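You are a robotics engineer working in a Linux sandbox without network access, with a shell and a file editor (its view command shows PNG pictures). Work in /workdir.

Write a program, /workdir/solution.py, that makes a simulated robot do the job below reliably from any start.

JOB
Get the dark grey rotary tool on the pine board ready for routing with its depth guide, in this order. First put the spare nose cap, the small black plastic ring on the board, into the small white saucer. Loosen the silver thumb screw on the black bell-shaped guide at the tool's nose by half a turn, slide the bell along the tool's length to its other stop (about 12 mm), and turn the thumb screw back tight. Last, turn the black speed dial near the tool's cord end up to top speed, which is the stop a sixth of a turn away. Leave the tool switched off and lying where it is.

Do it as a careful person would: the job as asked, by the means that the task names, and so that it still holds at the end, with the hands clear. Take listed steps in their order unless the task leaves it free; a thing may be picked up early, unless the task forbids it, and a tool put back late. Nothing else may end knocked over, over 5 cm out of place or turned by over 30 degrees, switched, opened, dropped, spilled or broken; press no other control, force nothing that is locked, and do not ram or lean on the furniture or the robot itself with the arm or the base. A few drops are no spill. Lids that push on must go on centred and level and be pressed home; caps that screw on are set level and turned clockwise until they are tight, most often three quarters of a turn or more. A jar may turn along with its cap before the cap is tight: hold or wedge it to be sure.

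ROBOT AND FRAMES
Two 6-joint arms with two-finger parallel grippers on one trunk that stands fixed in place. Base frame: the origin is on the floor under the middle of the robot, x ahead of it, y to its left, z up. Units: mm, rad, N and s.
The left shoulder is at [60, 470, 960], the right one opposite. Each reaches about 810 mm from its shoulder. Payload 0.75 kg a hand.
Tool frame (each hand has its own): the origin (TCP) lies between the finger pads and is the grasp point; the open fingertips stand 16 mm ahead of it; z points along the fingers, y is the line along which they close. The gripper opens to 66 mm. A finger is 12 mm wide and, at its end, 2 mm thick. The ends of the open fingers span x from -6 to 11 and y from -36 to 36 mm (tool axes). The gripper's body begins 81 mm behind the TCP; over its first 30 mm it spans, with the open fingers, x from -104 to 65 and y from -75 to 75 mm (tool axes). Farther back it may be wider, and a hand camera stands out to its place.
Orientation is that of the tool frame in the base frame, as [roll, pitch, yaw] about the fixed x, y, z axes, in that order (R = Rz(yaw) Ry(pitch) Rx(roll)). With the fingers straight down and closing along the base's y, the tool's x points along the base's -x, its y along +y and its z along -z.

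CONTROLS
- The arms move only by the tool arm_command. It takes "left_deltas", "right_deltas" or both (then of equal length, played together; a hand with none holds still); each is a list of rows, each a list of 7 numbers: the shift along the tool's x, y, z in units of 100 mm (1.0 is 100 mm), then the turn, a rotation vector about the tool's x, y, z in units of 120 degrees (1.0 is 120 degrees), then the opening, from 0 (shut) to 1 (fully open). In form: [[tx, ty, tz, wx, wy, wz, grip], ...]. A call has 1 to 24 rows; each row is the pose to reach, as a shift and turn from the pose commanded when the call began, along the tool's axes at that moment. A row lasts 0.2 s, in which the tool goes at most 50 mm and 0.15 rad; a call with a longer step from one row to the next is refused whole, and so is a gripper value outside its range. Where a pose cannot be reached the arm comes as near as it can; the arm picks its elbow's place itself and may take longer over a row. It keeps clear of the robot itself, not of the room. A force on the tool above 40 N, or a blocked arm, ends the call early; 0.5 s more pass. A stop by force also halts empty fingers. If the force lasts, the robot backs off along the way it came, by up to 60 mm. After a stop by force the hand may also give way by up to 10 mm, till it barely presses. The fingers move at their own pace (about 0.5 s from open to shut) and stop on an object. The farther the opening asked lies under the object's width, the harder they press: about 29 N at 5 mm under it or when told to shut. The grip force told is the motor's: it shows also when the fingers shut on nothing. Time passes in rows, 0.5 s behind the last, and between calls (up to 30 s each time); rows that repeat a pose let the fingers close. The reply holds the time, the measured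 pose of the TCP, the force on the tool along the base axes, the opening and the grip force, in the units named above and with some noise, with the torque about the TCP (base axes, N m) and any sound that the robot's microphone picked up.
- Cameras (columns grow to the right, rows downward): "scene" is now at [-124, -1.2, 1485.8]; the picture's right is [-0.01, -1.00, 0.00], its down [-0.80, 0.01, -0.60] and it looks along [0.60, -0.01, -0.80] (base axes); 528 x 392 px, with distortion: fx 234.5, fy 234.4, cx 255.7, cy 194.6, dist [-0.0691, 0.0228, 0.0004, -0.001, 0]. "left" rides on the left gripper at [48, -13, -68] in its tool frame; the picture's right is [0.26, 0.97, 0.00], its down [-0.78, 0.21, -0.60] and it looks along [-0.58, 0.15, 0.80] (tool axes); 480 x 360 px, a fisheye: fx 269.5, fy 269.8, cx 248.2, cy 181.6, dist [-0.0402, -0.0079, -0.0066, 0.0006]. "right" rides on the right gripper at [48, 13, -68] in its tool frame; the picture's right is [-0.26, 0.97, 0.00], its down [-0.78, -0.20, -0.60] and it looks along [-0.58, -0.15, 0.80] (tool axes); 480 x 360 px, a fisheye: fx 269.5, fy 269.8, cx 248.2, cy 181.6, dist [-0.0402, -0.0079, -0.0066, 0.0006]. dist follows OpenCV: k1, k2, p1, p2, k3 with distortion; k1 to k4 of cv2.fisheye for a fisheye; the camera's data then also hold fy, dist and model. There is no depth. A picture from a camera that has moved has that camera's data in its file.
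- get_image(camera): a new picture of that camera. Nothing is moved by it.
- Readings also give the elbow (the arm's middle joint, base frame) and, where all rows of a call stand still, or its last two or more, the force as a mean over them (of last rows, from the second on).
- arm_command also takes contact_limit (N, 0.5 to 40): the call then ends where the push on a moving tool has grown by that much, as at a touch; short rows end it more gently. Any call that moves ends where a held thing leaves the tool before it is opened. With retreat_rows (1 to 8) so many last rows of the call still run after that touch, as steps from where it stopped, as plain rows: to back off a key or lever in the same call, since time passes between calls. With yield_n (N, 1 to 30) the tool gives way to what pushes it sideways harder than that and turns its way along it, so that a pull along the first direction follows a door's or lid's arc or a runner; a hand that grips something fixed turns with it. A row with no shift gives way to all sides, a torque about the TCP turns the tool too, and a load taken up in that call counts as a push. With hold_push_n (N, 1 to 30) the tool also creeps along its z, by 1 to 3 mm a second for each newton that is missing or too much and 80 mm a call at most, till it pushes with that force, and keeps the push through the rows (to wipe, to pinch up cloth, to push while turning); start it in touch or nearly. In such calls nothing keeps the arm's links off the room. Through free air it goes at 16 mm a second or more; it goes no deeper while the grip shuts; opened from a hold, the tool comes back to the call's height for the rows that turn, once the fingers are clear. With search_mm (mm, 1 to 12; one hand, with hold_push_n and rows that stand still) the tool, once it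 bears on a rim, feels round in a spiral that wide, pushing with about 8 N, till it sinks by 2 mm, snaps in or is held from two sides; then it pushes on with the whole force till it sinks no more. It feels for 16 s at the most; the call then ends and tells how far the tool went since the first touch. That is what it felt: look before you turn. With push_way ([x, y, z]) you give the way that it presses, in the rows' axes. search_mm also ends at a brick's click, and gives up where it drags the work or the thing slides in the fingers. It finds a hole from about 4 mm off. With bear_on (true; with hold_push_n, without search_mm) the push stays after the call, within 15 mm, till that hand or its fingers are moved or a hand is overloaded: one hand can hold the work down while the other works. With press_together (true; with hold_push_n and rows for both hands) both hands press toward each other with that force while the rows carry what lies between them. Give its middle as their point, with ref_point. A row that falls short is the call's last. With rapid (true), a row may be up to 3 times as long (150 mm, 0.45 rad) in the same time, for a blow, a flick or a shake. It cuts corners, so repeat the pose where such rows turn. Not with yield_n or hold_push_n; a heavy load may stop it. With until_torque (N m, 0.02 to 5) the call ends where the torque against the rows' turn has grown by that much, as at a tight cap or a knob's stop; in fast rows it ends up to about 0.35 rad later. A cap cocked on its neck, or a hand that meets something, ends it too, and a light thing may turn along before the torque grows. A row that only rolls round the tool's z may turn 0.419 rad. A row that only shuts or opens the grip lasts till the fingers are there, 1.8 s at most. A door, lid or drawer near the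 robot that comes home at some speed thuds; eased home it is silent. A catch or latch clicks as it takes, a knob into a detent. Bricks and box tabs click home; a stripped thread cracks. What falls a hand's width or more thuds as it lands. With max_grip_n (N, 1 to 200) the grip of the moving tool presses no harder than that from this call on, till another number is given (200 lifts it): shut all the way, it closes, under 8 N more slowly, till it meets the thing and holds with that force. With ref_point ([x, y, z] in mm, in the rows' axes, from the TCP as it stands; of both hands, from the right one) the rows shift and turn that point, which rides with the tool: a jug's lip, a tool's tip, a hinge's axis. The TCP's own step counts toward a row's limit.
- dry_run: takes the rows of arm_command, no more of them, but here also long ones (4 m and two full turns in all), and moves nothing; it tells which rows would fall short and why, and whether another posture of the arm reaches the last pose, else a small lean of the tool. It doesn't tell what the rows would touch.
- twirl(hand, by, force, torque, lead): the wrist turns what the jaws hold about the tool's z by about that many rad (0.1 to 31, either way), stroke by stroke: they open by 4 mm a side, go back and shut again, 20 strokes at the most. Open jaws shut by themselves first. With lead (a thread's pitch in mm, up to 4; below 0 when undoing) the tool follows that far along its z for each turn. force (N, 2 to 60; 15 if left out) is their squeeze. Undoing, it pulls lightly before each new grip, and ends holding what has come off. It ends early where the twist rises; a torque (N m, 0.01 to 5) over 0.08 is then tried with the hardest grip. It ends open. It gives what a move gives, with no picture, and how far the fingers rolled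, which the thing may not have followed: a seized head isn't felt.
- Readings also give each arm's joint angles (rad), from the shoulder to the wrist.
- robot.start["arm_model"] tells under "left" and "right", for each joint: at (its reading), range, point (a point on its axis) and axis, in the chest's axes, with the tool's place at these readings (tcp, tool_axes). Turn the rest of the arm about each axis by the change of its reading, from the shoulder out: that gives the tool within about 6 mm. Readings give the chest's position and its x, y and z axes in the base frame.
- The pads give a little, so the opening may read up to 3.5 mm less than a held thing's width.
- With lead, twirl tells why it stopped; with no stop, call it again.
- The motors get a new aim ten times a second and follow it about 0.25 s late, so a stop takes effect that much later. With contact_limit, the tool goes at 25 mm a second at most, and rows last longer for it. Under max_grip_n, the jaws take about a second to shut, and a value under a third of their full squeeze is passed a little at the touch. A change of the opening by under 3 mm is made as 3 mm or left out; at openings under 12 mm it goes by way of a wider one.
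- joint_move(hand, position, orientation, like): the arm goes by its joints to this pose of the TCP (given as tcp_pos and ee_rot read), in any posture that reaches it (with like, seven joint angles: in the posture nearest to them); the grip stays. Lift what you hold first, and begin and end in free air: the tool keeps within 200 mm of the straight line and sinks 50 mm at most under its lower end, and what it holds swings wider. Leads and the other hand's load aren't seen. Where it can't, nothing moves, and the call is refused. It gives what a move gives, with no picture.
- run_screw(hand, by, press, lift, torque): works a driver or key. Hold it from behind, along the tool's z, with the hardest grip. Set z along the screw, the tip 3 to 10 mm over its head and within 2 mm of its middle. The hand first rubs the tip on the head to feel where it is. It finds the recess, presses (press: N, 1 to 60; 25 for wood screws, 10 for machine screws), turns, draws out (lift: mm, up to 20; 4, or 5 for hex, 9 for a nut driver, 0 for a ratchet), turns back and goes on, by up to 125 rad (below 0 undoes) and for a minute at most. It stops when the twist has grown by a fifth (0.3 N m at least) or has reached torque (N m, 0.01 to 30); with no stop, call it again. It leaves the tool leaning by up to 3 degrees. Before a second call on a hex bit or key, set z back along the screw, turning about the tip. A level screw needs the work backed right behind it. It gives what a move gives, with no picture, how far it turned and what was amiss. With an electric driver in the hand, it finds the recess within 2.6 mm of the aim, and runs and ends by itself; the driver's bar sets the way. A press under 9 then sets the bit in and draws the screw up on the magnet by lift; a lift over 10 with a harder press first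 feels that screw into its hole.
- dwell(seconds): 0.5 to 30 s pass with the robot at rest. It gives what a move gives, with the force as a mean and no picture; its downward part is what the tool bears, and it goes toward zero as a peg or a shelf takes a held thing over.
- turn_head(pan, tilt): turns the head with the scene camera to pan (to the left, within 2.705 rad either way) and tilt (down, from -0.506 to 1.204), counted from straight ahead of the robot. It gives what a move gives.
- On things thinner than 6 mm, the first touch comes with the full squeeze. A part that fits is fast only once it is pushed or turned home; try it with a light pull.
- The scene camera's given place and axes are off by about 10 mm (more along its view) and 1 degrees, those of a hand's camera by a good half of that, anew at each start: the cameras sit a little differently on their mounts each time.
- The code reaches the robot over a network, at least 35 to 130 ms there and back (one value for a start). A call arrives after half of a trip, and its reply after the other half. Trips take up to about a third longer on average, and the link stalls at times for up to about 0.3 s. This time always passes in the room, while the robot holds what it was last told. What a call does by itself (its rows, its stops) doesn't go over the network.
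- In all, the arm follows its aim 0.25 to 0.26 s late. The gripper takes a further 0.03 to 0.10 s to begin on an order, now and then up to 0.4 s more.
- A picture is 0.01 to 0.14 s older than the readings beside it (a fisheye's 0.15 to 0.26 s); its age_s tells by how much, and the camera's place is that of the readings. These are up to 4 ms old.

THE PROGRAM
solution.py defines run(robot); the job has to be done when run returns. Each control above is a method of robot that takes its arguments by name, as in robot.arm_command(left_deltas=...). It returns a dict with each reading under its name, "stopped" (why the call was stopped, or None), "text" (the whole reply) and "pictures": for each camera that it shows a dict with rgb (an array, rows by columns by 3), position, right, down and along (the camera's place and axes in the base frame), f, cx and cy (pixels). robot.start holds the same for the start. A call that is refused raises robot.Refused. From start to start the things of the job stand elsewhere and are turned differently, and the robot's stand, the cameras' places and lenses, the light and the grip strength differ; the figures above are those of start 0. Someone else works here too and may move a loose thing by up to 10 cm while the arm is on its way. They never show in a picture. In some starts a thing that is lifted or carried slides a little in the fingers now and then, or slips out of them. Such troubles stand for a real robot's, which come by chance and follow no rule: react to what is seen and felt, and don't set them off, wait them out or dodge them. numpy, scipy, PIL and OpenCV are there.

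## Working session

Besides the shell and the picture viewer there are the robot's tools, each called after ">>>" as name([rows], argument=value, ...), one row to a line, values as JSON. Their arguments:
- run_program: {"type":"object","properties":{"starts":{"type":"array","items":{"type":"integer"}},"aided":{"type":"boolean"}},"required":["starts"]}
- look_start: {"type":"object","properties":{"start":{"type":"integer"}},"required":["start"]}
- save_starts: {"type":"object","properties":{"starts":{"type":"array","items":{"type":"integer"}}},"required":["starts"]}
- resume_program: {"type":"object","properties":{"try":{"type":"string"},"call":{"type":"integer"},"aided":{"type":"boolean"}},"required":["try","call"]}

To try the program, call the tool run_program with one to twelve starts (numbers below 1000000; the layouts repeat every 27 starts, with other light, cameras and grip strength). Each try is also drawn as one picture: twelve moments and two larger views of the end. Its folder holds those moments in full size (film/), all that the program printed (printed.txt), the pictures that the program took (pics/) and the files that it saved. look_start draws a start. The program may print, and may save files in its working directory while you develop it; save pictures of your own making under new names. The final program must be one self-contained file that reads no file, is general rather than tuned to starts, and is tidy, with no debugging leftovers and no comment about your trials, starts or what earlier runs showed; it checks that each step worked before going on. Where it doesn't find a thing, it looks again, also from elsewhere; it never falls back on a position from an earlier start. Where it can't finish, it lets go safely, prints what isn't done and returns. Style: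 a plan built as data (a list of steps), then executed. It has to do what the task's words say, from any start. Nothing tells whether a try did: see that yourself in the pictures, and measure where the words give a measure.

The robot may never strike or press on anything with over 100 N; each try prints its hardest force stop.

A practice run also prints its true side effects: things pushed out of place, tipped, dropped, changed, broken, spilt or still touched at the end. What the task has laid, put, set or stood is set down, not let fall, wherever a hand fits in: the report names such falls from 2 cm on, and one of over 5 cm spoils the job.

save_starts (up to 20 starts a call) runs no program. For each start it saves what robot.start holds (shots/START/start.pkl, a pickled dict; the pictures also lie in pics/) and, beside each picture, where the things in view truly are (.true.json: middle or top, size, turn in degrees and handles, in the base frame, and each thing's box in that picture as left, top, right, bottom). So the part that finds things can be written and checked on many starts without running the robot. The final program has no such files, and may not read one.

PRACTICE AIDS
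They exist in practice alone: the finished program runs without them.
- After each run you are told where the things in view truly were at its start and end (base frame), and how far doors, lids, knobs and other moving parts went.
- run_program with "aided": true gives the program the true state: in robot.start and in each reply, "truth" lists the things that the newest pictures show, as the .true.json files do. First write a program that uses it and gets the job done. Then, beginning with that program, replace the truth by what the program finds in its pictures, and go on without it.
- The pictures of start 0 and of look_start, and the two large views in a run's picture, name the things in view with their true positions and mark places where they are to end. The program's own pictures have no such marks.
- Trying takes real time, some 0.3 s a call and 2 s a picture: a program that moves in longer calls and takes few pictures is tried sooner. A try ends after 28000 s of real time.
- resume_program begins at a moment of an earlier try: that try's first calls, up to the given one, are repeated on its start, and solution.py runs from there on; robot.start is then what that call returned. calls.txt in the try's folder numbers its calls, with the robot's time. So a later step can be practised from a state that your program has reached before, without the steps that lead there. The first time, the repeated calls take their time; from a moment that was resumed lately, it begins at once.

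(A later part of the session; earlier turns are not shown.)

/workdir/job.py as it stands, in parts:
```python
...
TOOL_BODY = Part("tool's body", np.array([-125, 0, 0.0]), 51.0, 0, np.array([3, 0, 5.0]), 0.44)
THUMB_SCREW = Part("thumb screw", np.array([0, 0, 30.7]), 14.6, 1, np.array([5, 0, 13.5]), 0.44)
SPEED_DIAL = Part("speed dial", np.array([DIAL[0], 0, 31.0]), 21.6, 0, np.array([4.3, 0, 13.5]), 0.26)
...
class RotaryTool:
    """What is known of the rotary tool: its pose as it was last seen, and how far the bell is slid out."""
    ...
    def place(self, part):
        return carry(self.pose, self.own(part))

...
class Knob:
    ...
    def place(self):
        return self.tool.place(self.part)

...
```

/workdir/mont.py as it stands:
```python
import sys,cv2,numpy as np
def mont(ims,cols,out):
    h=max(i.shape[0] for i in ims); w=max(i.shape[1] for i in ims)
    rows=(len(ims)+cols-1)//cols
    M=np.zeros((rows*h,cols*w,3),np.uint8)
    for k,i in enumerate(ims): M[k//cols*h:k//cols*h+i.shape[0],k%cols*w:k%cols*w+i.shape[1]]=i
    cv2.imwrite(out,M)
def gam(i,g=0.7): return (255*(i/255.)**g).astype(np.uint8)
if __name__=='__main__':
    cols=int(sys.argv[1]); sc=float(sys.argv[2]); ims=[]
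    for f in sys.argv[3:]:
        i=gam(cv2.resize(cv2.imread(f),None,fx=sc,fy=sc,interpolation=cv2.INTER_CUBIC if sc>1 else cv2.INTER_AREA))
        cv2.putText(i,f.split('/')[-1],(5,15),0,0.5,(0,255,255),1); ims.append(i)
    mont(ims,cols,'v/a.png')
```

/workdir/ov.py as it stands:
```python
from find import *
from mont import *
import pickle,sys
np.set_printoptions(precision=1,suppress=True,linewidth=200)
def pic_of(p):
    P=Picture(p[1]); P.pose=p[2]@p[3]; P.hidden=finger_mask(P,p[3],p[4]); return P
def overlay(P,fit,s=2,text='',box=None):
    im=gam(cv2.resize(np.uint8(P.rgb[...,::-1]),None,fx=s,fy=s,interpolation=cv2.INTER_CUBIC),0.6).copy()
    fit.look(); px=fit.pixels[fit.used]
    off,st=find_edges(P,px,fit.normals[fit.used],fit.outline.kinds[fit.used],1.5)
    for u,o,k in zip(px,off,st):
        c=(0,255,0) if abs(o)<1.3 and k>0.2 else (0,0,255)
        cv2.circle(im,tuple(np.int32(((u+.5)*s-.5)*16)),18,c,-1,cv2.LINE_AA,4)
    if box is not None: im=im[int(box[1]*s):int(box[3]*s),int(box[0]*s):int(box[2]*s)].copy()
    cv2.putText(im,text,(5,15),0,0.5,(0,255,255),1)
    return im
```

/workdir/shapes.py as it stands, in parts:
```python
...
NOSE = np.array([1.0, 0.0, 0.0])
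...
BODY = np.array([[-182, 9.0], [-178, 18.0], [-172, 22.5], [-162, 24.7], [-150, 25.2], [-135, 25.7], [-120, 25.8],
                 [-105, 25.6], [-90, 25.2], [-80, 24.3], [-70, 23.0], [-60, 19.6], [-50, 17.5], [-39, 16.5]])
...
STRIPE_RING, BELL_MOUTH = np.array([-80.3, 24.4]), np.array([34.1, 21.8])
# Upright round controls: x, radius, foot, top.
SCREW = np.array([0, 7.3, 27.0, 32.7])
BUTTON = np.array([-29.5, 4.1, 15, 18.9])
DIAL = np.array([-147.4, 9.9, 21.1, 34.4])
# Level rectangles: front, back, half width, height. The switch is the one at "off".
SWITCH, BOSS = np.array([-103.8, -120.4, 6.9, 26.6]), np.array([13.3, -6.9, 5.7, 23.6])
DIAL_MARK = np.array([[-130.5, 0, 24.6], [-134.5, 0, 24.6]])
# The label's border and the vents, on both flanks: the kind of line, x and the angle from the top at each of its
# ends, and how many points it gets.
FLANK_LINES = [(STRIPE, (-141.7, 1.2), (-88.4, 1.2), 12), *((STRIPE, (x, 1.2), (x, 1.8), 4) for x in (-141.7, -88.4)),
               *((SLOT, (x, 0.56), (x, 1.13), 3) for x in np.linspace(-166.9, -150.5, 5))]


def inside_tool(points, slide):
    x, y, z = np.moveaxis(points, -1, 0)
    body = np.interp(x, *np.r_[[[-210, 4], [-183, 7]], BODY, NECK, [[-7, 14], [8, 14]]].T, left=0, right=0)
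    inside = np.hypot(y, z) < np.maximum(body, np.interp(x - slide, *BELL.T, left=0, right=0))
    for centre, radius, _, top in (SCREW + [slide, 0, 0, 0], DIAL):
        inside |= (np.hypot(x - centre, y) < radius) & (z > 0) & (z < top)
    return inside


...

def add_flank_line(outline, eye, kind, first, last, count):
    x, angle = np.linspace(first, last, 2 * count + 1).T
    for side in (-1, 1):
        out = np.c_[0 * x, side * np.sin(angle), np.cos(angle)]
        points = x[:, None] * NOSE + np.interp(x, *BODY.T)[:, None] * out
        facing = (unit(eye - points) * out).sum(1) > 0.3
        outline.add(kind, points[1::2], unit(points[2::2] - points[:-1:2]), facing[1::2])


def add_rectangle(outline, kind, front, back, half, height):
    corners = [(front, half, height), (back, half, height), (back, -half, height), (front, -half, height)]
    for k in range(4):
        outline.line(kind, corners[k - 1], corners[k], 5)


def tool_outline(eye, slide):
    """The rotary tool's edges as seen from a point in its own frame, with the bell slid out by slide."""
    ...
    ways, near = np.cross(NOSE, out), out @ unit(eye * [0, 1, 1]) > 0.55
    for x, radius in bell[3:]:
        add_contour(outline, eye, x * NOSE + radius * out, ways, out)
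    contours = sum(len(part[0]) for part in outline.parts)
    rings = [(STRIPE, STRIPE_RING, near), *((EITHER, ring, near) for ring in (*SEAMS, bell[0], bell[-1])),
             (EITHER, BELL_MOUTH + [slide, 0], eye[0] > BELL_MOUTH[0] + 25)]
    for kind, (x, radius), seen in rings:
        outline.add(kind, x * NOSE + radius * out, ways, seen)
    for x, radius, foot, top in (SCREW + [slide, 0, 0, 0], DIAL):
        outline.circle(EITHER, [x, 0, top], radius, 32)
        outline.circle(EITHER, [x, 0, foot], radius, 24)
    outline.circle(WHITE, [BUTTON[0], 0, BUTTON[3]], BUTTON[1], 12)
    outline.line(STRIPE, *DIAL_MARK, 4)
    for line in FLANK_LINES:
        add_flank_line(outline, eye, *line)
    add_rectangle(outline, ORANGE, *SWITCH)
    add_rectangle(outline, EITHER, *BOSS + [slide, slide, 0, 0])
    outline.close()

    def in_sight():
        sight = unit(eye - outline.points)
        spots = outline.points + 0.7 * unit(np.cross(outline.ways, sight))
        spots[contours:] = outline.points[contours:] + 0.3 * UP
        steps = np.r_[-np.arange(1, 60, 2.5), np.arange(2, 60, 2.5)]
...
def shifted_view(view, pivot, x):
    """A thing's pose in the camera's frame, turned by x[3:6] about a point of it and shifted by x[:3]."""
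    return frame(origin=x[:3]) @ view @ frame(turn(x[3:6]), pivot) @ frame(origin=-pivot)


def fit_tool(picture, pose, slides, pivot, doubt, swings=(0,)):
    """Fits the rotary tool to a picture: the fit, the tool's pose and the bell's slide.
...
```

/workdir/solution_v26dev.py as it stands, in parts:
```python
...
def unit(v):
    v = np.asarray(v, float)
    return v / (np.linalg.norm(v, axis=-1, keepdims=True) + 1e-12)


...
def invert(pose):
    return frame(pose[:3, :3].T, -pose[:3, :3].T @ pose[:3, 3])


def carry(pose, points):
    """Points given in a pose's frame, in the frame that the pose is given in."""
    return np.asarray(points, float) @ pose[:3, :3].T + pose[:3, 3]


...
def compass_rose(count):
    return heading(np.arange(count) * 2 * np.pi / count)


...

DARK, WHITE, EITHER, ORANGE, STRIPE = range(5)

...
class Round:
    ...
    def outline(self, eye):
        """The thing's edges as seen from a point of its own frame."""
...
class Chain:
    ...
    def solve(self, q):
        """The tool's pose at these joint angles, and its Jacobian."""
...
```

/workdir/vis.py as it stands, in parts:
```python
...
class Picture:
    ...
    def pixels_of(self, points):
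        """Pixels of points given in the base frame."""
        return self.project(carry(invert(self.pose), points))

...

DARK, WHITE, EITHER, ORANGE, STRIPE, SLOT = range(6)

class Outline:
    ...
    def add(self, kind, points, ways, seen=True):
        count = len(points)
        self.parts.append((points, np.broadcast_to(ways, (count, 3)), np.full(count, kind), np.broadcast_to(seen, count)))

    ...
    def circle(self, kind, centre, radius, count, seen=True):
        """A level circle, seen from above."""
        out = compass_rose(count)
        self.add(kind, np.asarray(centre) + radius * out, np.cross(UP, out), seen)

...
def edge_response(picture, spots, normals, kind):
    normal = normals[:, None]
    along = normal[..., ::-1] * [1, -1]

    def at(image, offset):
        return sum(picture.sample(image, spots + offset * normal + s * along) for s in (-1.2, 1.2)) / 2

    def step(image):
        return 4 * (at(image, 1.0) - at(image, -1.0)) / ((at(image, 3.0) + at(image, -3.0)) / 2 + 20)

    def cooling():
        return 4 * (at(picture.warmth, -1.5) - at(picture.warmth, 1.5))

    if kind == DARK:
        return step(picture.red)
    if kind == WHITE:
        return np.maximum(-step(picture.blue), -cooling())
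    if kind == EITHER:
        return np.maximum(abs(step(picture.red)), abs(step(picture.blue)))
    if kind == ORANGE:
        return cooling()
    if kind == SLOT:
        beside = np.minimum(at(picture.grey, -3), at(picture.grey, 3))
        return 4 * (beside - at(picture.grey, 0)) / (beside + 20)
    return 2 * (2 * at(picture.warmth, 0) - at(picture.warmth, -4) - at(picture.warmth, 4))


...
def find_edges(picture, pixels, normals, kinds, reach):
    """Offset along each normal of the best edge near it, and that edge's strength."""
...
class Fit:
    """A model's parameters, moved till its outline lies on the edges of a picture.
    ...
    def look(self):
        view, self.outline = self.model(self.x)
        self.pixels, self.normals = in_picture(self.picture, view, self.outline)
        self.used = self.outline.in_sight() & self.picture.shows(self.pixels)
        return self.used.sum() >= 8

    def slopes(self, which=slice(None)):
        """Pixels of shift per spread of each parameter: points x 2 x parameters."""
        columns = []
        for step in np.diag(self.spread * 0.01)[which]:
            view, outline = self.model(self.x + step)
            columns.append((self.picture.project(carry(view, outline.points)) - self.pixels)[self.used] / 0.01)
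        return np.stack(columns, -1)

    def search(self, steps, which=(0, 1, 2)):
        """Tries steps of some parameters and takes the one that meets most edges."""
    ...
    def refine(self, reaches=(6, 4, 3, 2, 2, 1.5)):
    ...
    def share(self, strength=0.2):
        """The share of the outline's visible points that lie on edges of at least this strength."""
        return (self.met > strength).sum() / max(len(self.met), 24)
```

```bash
cd /workdir; cat > rs.py <<'EOF'
# replay the searches
import sys,pickle,re
from ov import *
from job import *
from multiprocessing import Pool
def one(run):
    pics,lags,hist=pickle.load(open(f'runs/{run}/log.pkl','rb')); out=[]
    for l in open(f'runs/{run}/printed.txt'):
        if l.startswith('=='): step=l
        m=re.match(r'  see (\d+). sh (\S+)',l)
        if m and m.group(2).count('/')>=2:
            i=int(m.group(1)); p=pics[i]; t=RotaryTool(p[6][2]); part=TOOL_BODY if 'body' in step else SPEED_DIAL if 'dial' in step else THUMB_SCREW
            old=t.take_best; sh=[]
            def tb(fits,least): sh[:]=[(f[0].share(),np.linalg.norm((f[1]-p[6][0])[:3,3])) for f in fits]; return old(fits,least)
            t.take_best=tb; ok=t.search(pic_of(p),part)
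            good=max([s for s,d in sh if d<8],default=0); bad=max([s for s,d in sh if d>=8],default=0)
            out.append((good,bad,max(map(float,m.group(2).split('/'))),np.linalg.norm(t.place(part)-carry(p[6][0],part.point+part.rides*p[6][1]*NOSE))))
    return run,np.array(out)
if __name__=='__main__':
    for run,o in Pool(2).imap(one,sys.argv[1:]): print(run,' '.join('%.2f(%.2f)/%.2f d%.1f |'%(a,c,b,d) for a,b,c,d in o))
EOF
R=$(ls runs | grep -E '^02[46]_'); sed -i 's/at(picture.grey, -3), at(picture.grey, 3)/at(picture.grey, -2.3), at(picture.grey, 2.3)/' vis.py; python3 rp.py dial $R | tail -1; python3 rp.py loosen $R | tail -1; python3 rs.py $R
```

```text
ALL share 0.858 ['1.58', '0.94', '0.92', '0.69'] [5.4364626617242395, 0.2070755290652726, 12.350455713251964] [1.1440352795284738, 0.17780474706666377, 0.9380472392893516]
ALL share 0.750 ['2.63', '2.65', '3.33', '1.11'] [4.735492304315838, -0.6552576986735484, 13.662525239818665] [1.1813009540820252, 0.7415289937560551, 0.6846015291682036]
024_start29 0.78(0.84)/0.37 d0.4 | 0.72(0.83)/0.41 d1.7 | 0.72(0.76)/0.39 d0.4 | 0.86(0.84)/0.43 d0.6 |
024_start31 0.77(0.81)/0.32 d0.3 | 0.77(0.87)/0.42 d1.9 | 0.72(0.76)/0.41 d0.9 | 0.83(0.83)/0.41 d0.6 |
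024_start32 0.75(0.81)/0.29 d0.1 | 0.85(0.83)/0.39 d0.7 | 0.67(0.71)/0.43 d1.2 | 0.68(0.72)/0.50 d0.8 | 0.86(0.77)/0.35 d0.7 | 0.54(0.62)/0.37 d32.3 | 0.60(0.65)/0.35 d0.4 | 0.86(0.72)/0.35 d0.6 | 0.63(0.66)/0.36 d1.4 | 0.66(0.68)/0.42 d2.3 | 0.87(0.80)/0.34 d0.5 | 0.61(0.66)/0.44 d0.6 | 0.67(0.67)/0.43 d1.8 | 0.83(0.82)/0.35 d0.5 | 0.62(0.67)/0.37 d1.8 |
024_start33 0.82(0.84)/0.41 d0.1 | 0.76(0.88)/0.31 d2.0 | 0.75(0.79)/0.46 d0.1 | 0.79(0.78)/0.40 d0.8 |
024_start35 0.76(0.82)/0.41 d0.9 | 0.73(0.80)/0.33 d1.0 | 0.71(0.75)/0.50 d0.0 | 0.80(0.79)/0.31 d0.4 |
024_start36 0.79(0.79)/0.28 d0.4 | 0.84(0.89)/0.36 d1.5 | 0.63(0.71)/0.40 d0.9 | 0.86(0.81)/0.37 d0.8 |
024_start38 0.77(0.81)/0.30 d0.2 | 0.77(0.84)/0.40 d2.0 | 0.70(0.74)/0.36 d0.9 | 0.84(0.80)/0.39 d0.5 |
024_start39 0.83(0.83)/0.34 d0.4 | 0.76(0.82)/0.32 d1.0 | 0.72(0.77)/0.48 d1.0 | 0.77(0.75)/0.46 d0.4 |
026_start17 0.81(0.85)/0.50 d0.6 | 0.75(0.80)/0.31 d1.8 | 0.72(0.76)/0.44 d1.0 | 0.83(0.80)/0.40 d1.1 |
026_start32 0.77(0.82)/0.35 d0.1 | 0.83(0.89)/0.38 d0.7 | 0.67(0.72)/0.40 d0.7 | 0.86(0.83)/0.40 d0.7 |
026_start40 0.74(0.79)/0.38 d0.9 | 0.70(0.84)/0.37 d1.8 | 0.72(0.75)/0.35 d0.3 | 0.88(0.86)/0.35 d0.5 | 0.75(0.82)/0.47 d0.4 | 0.68(0.86)/0.37 d1.7 | 0.66(0.72)/0.39 d0.4 | 0.87(0.86)/0.39 d0.5 |
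026_start41 0.78(0.84)/0.39 d0.2 | 0.78(0.81)/0.35 d1.7 | 0.71(0.74)/0.42 d1.0 | 0.83(0.81)/0.42 d0.7 |
026_start42 0.77(0.82)/0.48 d0.3 | 0.78(0.90)/0.36 d1.3 | 0.71(0.74)/0.47 d0.1 | 0.82(0.80)/0.40 d1.2 |
026_start43 0.78(0.81)/0.38 d0.3 | 0.72(0.86)/0.39 d2.4 | 0.70(0.74)/0.44 d0.6 | 0.76(0.76)/0.48 d1.5 |
```

```bash
cd /workdir; cp shapes.py shapes_vents.py; sed -i 's/for x in np.linspace(-166.9, -150.5, 5))\]/for x in [])]/' shapes.py; R=$(ls runs | grep -E '^02[46]_'); python3 rp.py dial $R; python3 rp.py loosen $R | tail -1; python3 rs.py $R
```

```text
024_start29 17 share 0.79 min 0.66 rms [1.4 0.5 0.5 1. ] worst z -0.7 at 86 minslide 12 inhand [ 5.7  0.1 11.8] [1.6 0.3 0.8] 
024_start31 12 share 0.84 min 0.78 rms [0.5 0.7 0.6 0.5] worst z -1.1 at 84 minslide 12 inhand [ 5.2  0.4 13.7] [0.4 0.1 0.3] 
024_start33 12 share 0.89 min 0.86 rms [0.9 2.  0.9 1. ] worst z 1.5 at 85 minslide 12 inhand [ 4.9  0.2 11.9] [0.3 0.1 0.5] 
024_start35 12 share 0.81 min 0.72 rms [0.5 0.7 1.  0.4] worst z 1.8 at 87 minslide 11 inhand [ 4.3  0.4 12.4] [0.5 0.1 0.2] 
024_start36 12 share 0.88 min 0.85 rms [1.3 0.6 1.1 0.4] worst z -1.9 at 82 minslide 12 inhand [ 5.7  0.1 12.4] [0.3 0.1 0.5] 
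024_start38 15 share 0.85 min 0.74 rms [2.9 0.7 0.8 0.8] worst z 1.7 at 90 minslide 12 inhand [ 6.1  0.3 12. ] [1.  0.1 0.7] 
024_start39 12 share 0.83 min 0.77 rms [1.3 1.1 0.4 0.8] worst z 0.8 at 81 minslide 12 inhand [ 5.6  0.4 12.8] [0.9 0.1 0.9] 
026_start17 12 share 0.86 min 0.83 rms [0.6 0.9 0.9 0.4] worst z -1.7 at 84 minslide 12 inhand [ 5.3  0.1 12.6] [1.  0.  0.2] 
026_start32 12 share 0.87 min 0.82 rms [2.3 0.8 2.  0.8] worst z 3.3 at 84 minslide 12 inhand [ 6.8  0.3 12.5] [0.3 0.  0.2] 
026_start40 31 share 0.85 min 0.74 rms [2.1 0.5 1.  0.8] worst z -2.3 at 123 minslide 12 inhand [ 4.8  0.2 12.4] [1.5 0.2 1.6] 
026_start41 12 share 0.86 min 0.81 rms [1.2 0.9 0.3 0.5] worst z 0.7 at 81 minslide 12 inhand [ 5.4  0.4 11.1] [0.6 0.  0.2] 
026_start42 12 share 0.85 min 0.81 rms [0.8 1.3 0.4 0.7] worst z 0.8 at 85 minslide 12 inhand [ 5.5  0.1 12.1] [0.4 0.  0.2] 
026_start43 12 share 0.82 min 0.74 rms [0.6 0.8 0.8 0.5] worst z 1.4 at 86 minslide 12 inhand [ 6.   0.1 13. ] [1.2 0.1 0.3] 
ALL share 0.845 ['1.58', '0.92', '0.92', '0.71'] [5.459274013938185, 0.23334173463954633, 12.327375665161766] [1.1279874326409092, 0.1820263030429558, 0.9332203664375818]
ALL share 0.755 ['2.63', '2.65', '3.33', '1.11'] [4.734896666458998, -0.6542283024593759, 13.663065733940094] [1.1820718163553359, 0.741771898877974, 0.6819275095259516]
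024_start29 0.81(0.84)/0.37 d0.4 | 0.73(0.83)/0.41 d0.9 | 0.75(0.76)/0.39 d0.4 | 0.86(0.84)/0.44 d0.5 |
024_start31 0.80(0.81)/0.33 d0.3 | 0.72(0.87)/0.42 d1.9 | 0.75(0.76)/0.41 d0.9 | 0.83(0.83)/0.44 d0.6 |
024_start32 0.78(0.81)/0.33 d0.2 | 0.82(0.83)/0.39 d0.7 | 0.71(0.71)/0.43 d0.7 | 0.71(0.72)/0.52 d0.9 | 0.84(0.77)/0.44 d0.6 | 0.57(0.62)/0.41 d32.3 | 0.61(0.65)/0.35 d0.4 | 0.86(0.72)/0.36 d0.7 | 0.68(0.66)/0.41 d1.5 | 0.64(0.68)/0.48 d0.3 | 0.85(0.80)/0.34 d0.5 | 0.65(0.66)/0.44 d0.6 | 0.66(0.67)/0.47 d0.3 | 0.84(0.82)/0.35 d0.5 | 0.66(0.67)/0.38 d3.4 |
024_start33 0.83(0.84)/0.41 d0.1 | 0.73(0.88)/0.31 d1.4 | 0.78(0.79)/0.46 d0.1 | 0.79(0.78)/0.42 d0.7 |
024_start35 0.80(0.82)/0.42 d0.9 | 0.67(0.80)/0.33 d5.2 | 0.74(0.75)/0.50 d0.1 | 0.80(0.79)/0.33 d0.4 |
024_start36 0.79(0.79)/0.31 d0.4 | 0.81(0.89)/0.36 d1.4 | 0.70(0.71)/0.40 d0.9 | 0.86(0.81)/0.41 d0.8 |
024_start38 0.80(0.81)/0.34 d0.3 | 0.73(0.84)/0.40 d1.7 | 0.73(0.74)/0.37 d0.9 | 0.83(0.80)/0.40 d0.5 |
024_start39 0.83(0.83)/0.36 d0.4 | 0.77(0.82)/0.32 d1.6 | 0.76(0.77)/0.48 d1.0 | 0.77(0.75)/0.46 d0.5 |
026_start17 0.84(0.85)/0.50 d0.6 | 0.69(0.80)/0.31 d1.4 | 0.76(0.76)/0.74 d0.8 | 0.81(0.80)/0.44 d1.0 |
026_start32 0.80(0.82)/0.35 d0.1 | 0.82(0.89)/0.49 d0.7 | 0.71(0.72)/0.43 d0.7 | 0.86(0.83)/0.40 d0.7 |
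026_start40 0.78(0.79)/0.38 d0.9 | 0.70(0.84)/0.37 d0.9 | 0.75(0.75)/0.36 d0.3 | 0.87(0.86)/0.36 d0.5 | 0.79(0.82)/0.47 d0.4 | 0.74(0.86)/0.37 d3.4 | 0.70(0.72)/0.37 d0.4 | 0.87(0.86)/0.42 d0.5 |
026_start41 0.81(0.84)/0.39 d0.3 | 0.73(0.81)/0.35 d1.3 | 0.75(0.74)/0.44 d1.0 | 0.82(0.81)/0.43 d0.7 |
026_start42 0.81(0.82)/0.48 d0.8 | 0.82(0.90)/0.36 d0.6 | 0.74(0.74)/0.47 d0.1 | 0.83(0.80)/0.40 d1.1 |
026_start43 0.80(0.81)/0.38 d0.3 | 0.73(0.86)/0.39 d1.8 | 0.73(0.74)/0.44 d0.6 | 0.76(0.76)/0.48 d1.5 |
```

```bash
cd /workdir; cat > o7.py <<'EOF'
from ov import *
from job import *
ims=[]
for a in sys.argv[1:]:
    run,i=a.split(':'); i=int(i)
    pics,lags,hist=pickle.load(open(f'runs/{run}/log.pkl','rb'))
    p=pics[i]; P=pic_of(p); tool,sl,before=p[6]
    piv=np.array([-110,0,20])
    f,pose,s=fit_tool(P,tool,[sl],piv,7); f,pose,s=fit_tool(P,pose,[sl],piv,3)
    c=P.pixels_of(carry(pose,piv)); x0=int(np.clip(c[0]-100,0,280)); y0=int(np.clip(c[1]-110,0,140))
    ims.append(overlay(P,f,3.4,str(i)+' %.2f'%f.share(),(x0,y0,x0+200,y0+220)))
mont(ims,3,'v/a.png')
EOF
python3 o7.py 026_start40:13 026_start40:14 026_start40:16 024_start35:13 026_start17:13 026_start17:16
```

```text
Traceback (most recent call last):
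  File "/workdir/o7.py", line 7, in <module>
    p=pics[i]; P=pic_of(p); tool,sl,before=p[6]
                            ^^^^^^^^^^^^^^
TypeError: cannot unpack non-iterable NoneType object
```

View /workdir/v/a.png

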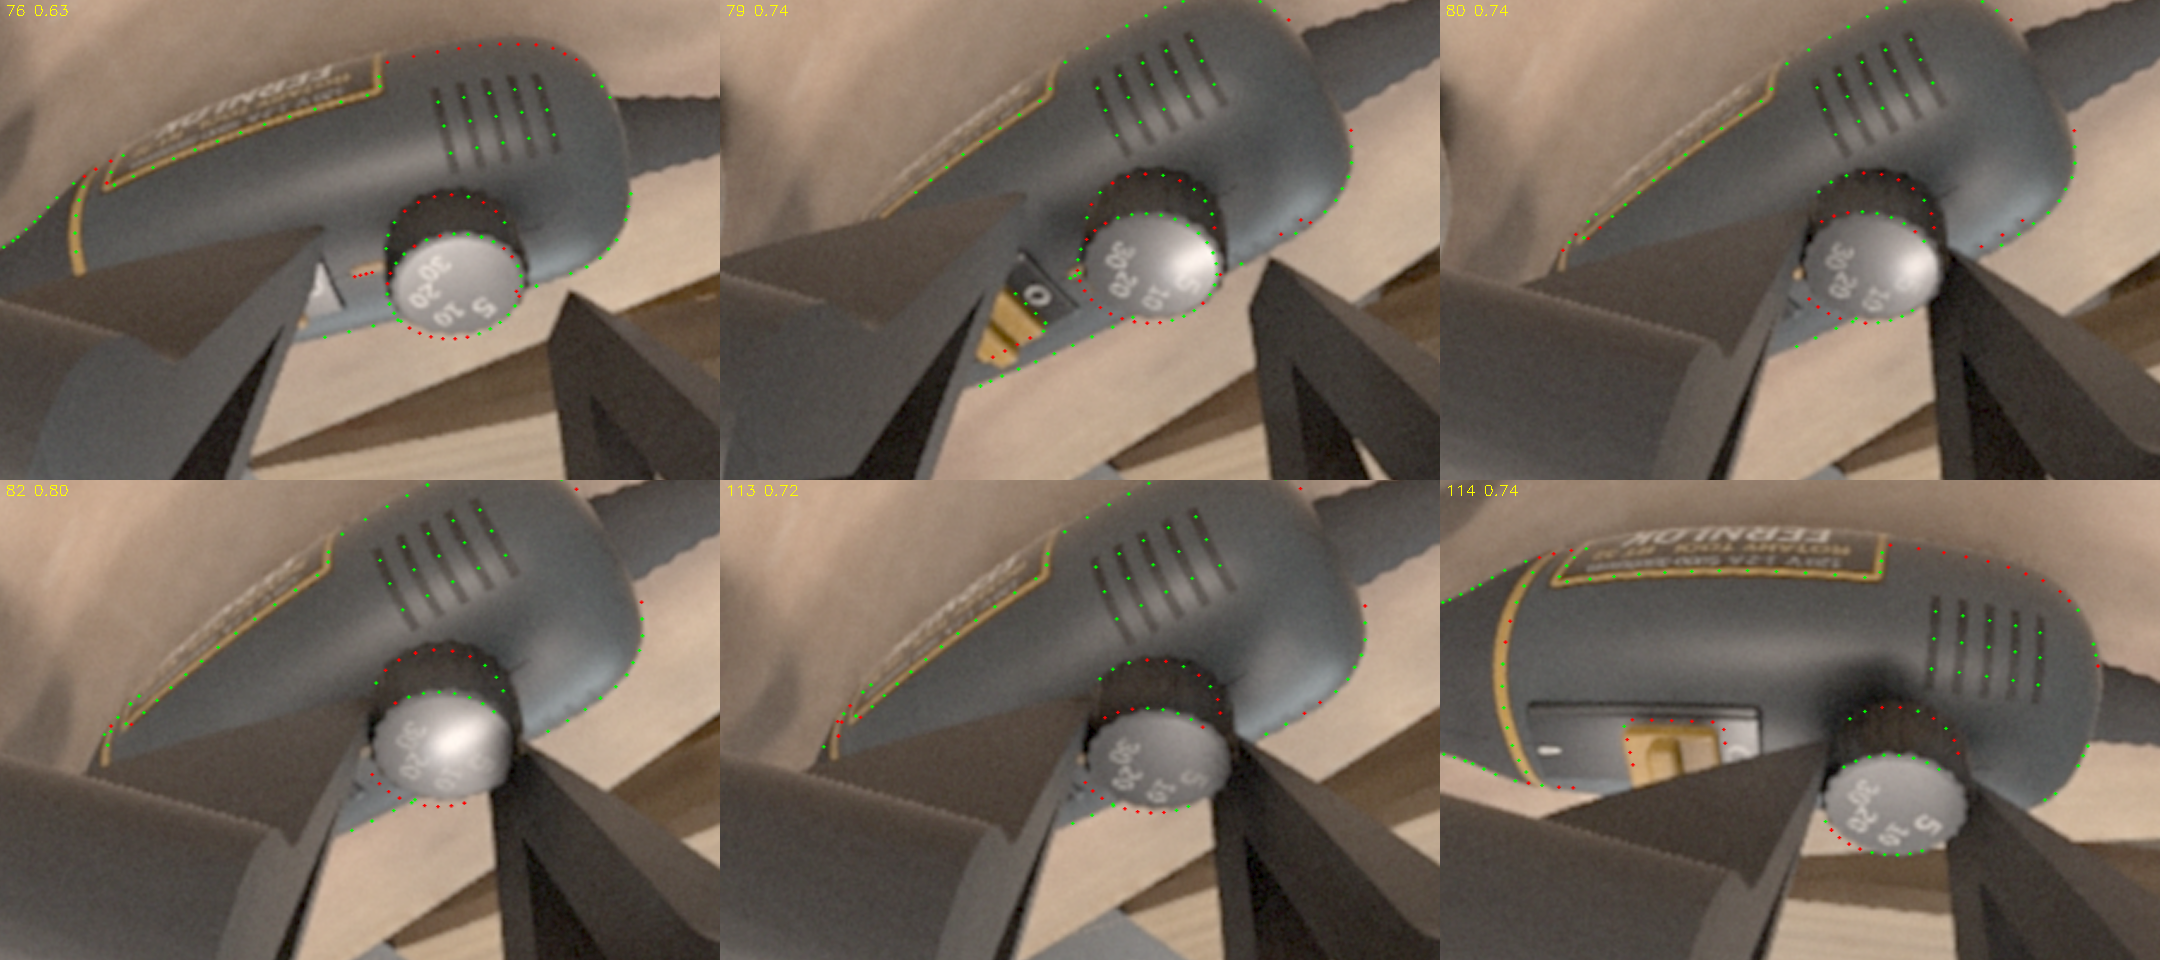

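```bash
cd /workdir; A=""; for r in 026_start40 024_start35 026_start17; do for i in $(awk '/by its body/{f=1} /== loosen/{f=0} f' runs/$r/printed.txt | grep -o -E 'see [0-9]+' | sed -n '1p;4p' | cut -d' ' -f2); do A="$A $r:$i"; done; done; echo $A; python3 o7.py $A
```

```text
026_start40:13 026_start40:16 024_start35:15 024_start35:18 026_start17:13 026_start17:16
```

View /workdir/v/a.png

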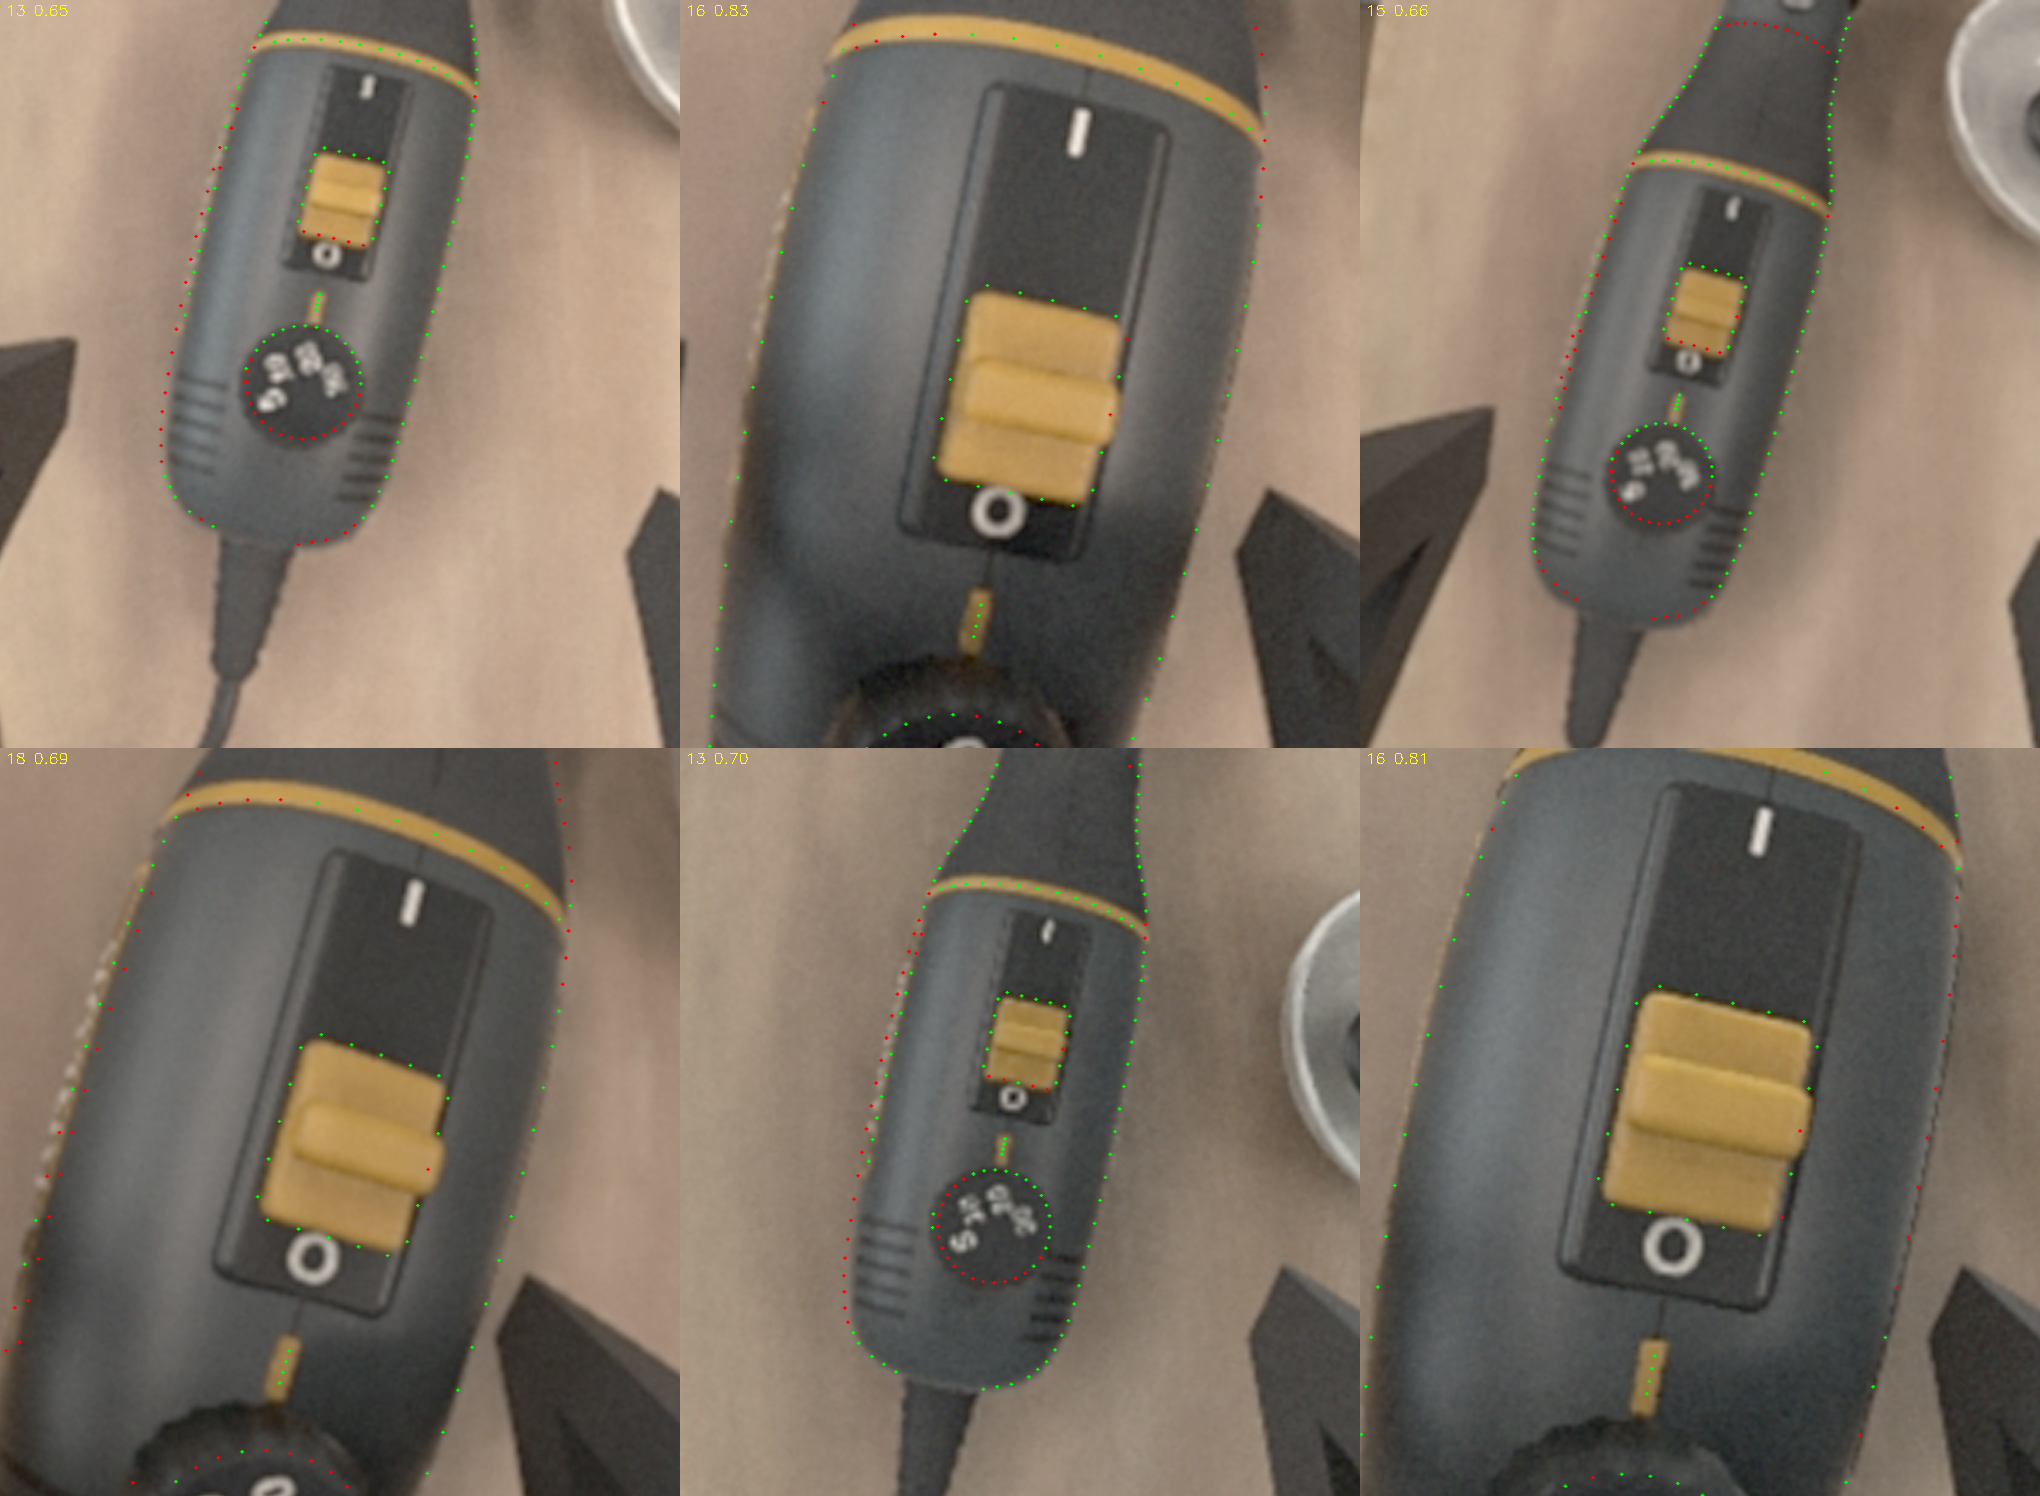

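```bash
cd /workdir; python3 - <<'EOF'
s=open('shapes.py').read()
a=s.index("# The label's border"); b=s.index("\n\ndef inside_tool")
s=s[:a]+'''# The orange border of the label on each flank, from corner to corner: x, angle from the top.
LABEL = np.array([[-141.7, 1.8], [-141.7, 1.2], [-88.4, 1.2], [-88.4, 1.8]])
'''+s[b:]
a=s.index("def add_flank_line"); b=s.index("def add_rectangle")
s=s[:a]+'''def add_labels(outline, eye):
    for first, last, count in zip(LABEL, LABEL[1:], (4, 12, 4)):
        x, angle = np.linspace(first, last, 2 * count + 1).T
        for side in (-1, 1):
            out = np.c_[0 * x, side * np.sin(angle), np.cos(angle)]
            points = x[:, None] * NOSE + np.interp(x, *BODY.T)[:, None] * out
            facing = (unit(eye - points) * out).sum(1) > 0.3
            outline.add(STRIPE, points[1::2], unit(points[2::2] - points[:-1:2]), facing[1::2])


def add_knob(outline, eye, x, radius, foot, top, chamfer):
    near = compass_rose(32) @ unit(eye - [x, 0, top]) > 0.15
    outline.circle(EITHER, [x, 0, top], radius - chamfer, 32, near)
    outline.circle(EITHER, [x, 0, top - chamfer], radius, 32, ~near)
    outline.circle(EITHER, [x, 0, foot], radius, 24)


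'''+s[b:]
s=s.replace('''    for line in FLANK_LINES:
        add_flank_line(outline, eye, *line)
''','''    add_labels(outline, eye)
''')
s=s.replace('''    for x, radius, foot, top in (SCREW + [slide, 0, 0, 0], DIAL):
        outline.circle(EITHER, [x, 0, top], radius, 32)
        outline.circle(EITHER, [x, 0, foot], radius, 24)
''','''    add_knob(outline, eye, SCREW[0] + slide, *SCREW[1:])
    add_knob(outline, eye, *DIAL)
''')
s=s.replace("for centre, radius, _, top in (SCREW + [slide, 0, 0, 0], DIAL):\n        inside |= (np.hypot(x - centre, y) < radius) & (z > 0) & (z < top)",
"for along, (centre, radius, _, top, _) in ((x - slide, SCREW), (x, DIAL)):\n        inside |= (np.hypot(along - centre, y) < radius) & (z > 0) & (z < top)")
s=s.replace("x, radius, foot, top.","x, radius, foot, top, chamfer.")
s=s.replace("SCREW = np.array([0, 7.3, 27.0, 32.7])","SCREW = np.array([0, 7.3, 27.0, 32.7, 0.0])")
s=s.replace("DIAL = np.array([-147.4, 9.9, 21.1, 34.4])","DIAL = np.array([-147.4, 10.6, 22.0, 34.4, 0.7])")
open('shapes.py','w').write(s)
s=open('vis.py').read()
s=s.replace("DARK, WHITE, EITHER, ORANGE, STRIPE, SLOT = range(6)","DARK, WHITE, EITHER, ORANGE, STRIPE = range(5)")
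a=s.index("    if kind == SLOT"); b=s.index("    return 2 * (2 * at(")
s=s[:a]+s[b:]
open('vis.py','w').write(s)
EOF
cat > rf.py <<'EOF'
import sys,pickle,re
from ov import *
import shapes
from job import *
from multiprocessing import Pool
def seqs(run,key):
    out=[];on=False
    for l in open(f'runs/{run}/printed.txt'):
        if l.startswith('=='): on=key in l
        m=re.match(r'  see (\d+)',l)
        if m and on: out.append(int(m.group(1)))
    return out
items=[]
for run in sys.argv[1:]:
    pics,lags,hist=pickle.load(open(f'runs/{run}/log.pkl','rb'))
    for g,ii in enumerate([seqs(run,'dial')[0:14:2],seqs(run,'body')[0:5],seqs(run,'loosen')[0:10:2],seqs(run,'by its thumb')[:3:2],seqs(run,'find')[:1]]):
      for i in ii:
        p=pics[i]; P=pic_of(p); sl=p[5]['depth guide bell']['now']; piv=np.array([-100,0,20.])
        f,pose,s=fit_tool(P,p[6][0],[sl],piv,6)
        items.append([P,pose,sl,g])
print(len(items))
B0=BODY.copy()
arrs={'DIAL':(DIAL,np.s_[:],1),'SCREW':(SCREW,np.s_[1:],.2),'SWITCH':(SWITCH,np.s_[:],1),'RING':(STRIPE_RING,np.s_[:],1),'BODY':(BODY,np.s_[:,1],.3),'BOSS':(BOSS,np.s_[:],.5),'BUTTON':(BUTTON,np.s_[[0,1,3],],.5)}
x0=np.r_[-141.7,-88.4,1.2,24.6,0,np.concatenate([a[s] for a,s,_ in arrs.values()])]
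sp=np.r_[1,1,.05,1,1,np.concatenate([0*a[s]+w for a,s,w in arrs.values()])]
def setp(x):
    LABEL[:2,0]=x[0]; LABEL[2:,0]=x[1]; LABEL[1:3,1]=x[2]; DIAL_MARK[:,2]=x[3]; BODY[:3,0]=B0[:3,0]+x[4]; k=5
    for a,s,_ in arrs.values():
        n=len(a[s]); a[s]=x[k:k+n]; k+=n
piv=np.array([-100,0,20.])
def work(a):
    j,x,pose=a; P,_,sl,g=items[j]; view=invert(P.pose)@pose
    def model(y):
        setp(x+y[7:]); m=shifted_view(view,piv,y); return m,tool_outline(invert(m)[:3,3],sl+y[6])
    def model6(y): return model(np.r_[y,0*x])
    f=Fit(P,model6,np.zeros(7),[5]*3+[.05]*3+[.2]).refine((3,2,2))
    view=model6(f.x)[0]
    F=Fit(P,model,np.zeros(7+len(x)),np.r_[[5]*3+[.05]*3+[.2],sp]); F.look()
    n=F.normals[F.used]; off,st=find_edges(P,F.pixels[F.used],n,F.outline.kinds[F.used],2.5)
    J=np.einsum('ni,nip->np',n,F.slopes())/F.spread
    w=0.4*st**2/(1+(off/1.5)**2)**2
    A=(J.T*w)@J; b=(J.T*w)@off; A[:7,:7]+=np.diag(1/F.spread[:7]**2)
    K=A[7:,:7]@np.linalg.inv(A[:7,:7])
    return P.pose@view,f.share(),A[7:,7:]-K@A[:7,7:],b[7:]-K@b[:7]
x=x0.copy(); pool=Pool(2)
for it in range(6):
    H=np.diag(1/sp**2)*10; g=H@(x0-x); shs=[]
    for item,(pose,sh,h,b) in zip(items,pool.map(work,[(j,x,t[1]) for j,t in enumerate(items)])):
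        item[1]=pose; H=H+h; g=g+b; shs.append(sh)
    x=x+1.5*np.linalg.solve(H,g); setp(x); gs=np.array([t[3] for t in items])
    print(it,['%.3f'%np.mean(np.array(shs)[gs==k]) for k in range(5)],flush=True)
print(x[:5].round(2).tolist(),{n:a[s].round(2).tolist() for n,(a,s,_) in arrs.items()})
EOF
time OMP_NUM_THREADS=1 python3 rf.py 024_start29 024_start33 024_start35 024_start38 026_start17 026_start32 026_start40 026_start42 024_start31 024_start39 026_start41 026_start43
```

```text
223
0 ['0.833', '0.798', '0.742', '0.735', '0.807']
1 ['0.842', '0.812', '0.745', '0.734', '0.817']
2 ['0.843', '0.817', '0.747', '0.742', '0.818']
3 ['0.843', '0.819', '0.749', '0.757', '0.819']
4 ['0.845', '0.817', '0.750', '0.763', '0.820']
5 ['0.846', '0.819', '0.750', '0.762', '0.820']
[-141.68, -88.6, 1.21, 24.59, -0.4] {'DIAL': [-147.39, 10.69, 22.57, 34.44, 0.86], 'SCREW': [7.24, 26.88, 32.68, 0.08], 'SWITCH': [-103.88, -120.64, 6.97, 26.43], 'RING': [-80.26, 24.51], 'BODY': [8.93, 18.09, 22.63, 24.65, 25.15, 25.68, 25.64, 25.47, 25.15, 24.27, 23.0, 19.62, 17.5, 16.51], 'BOSS': [12.57, -7.11, 5.75, 23.75], 'BUTTON': [-29.72, 4.11, 18.8]}
real	2m29.227s
user	4m8.085s
sys	0m2.173s
```

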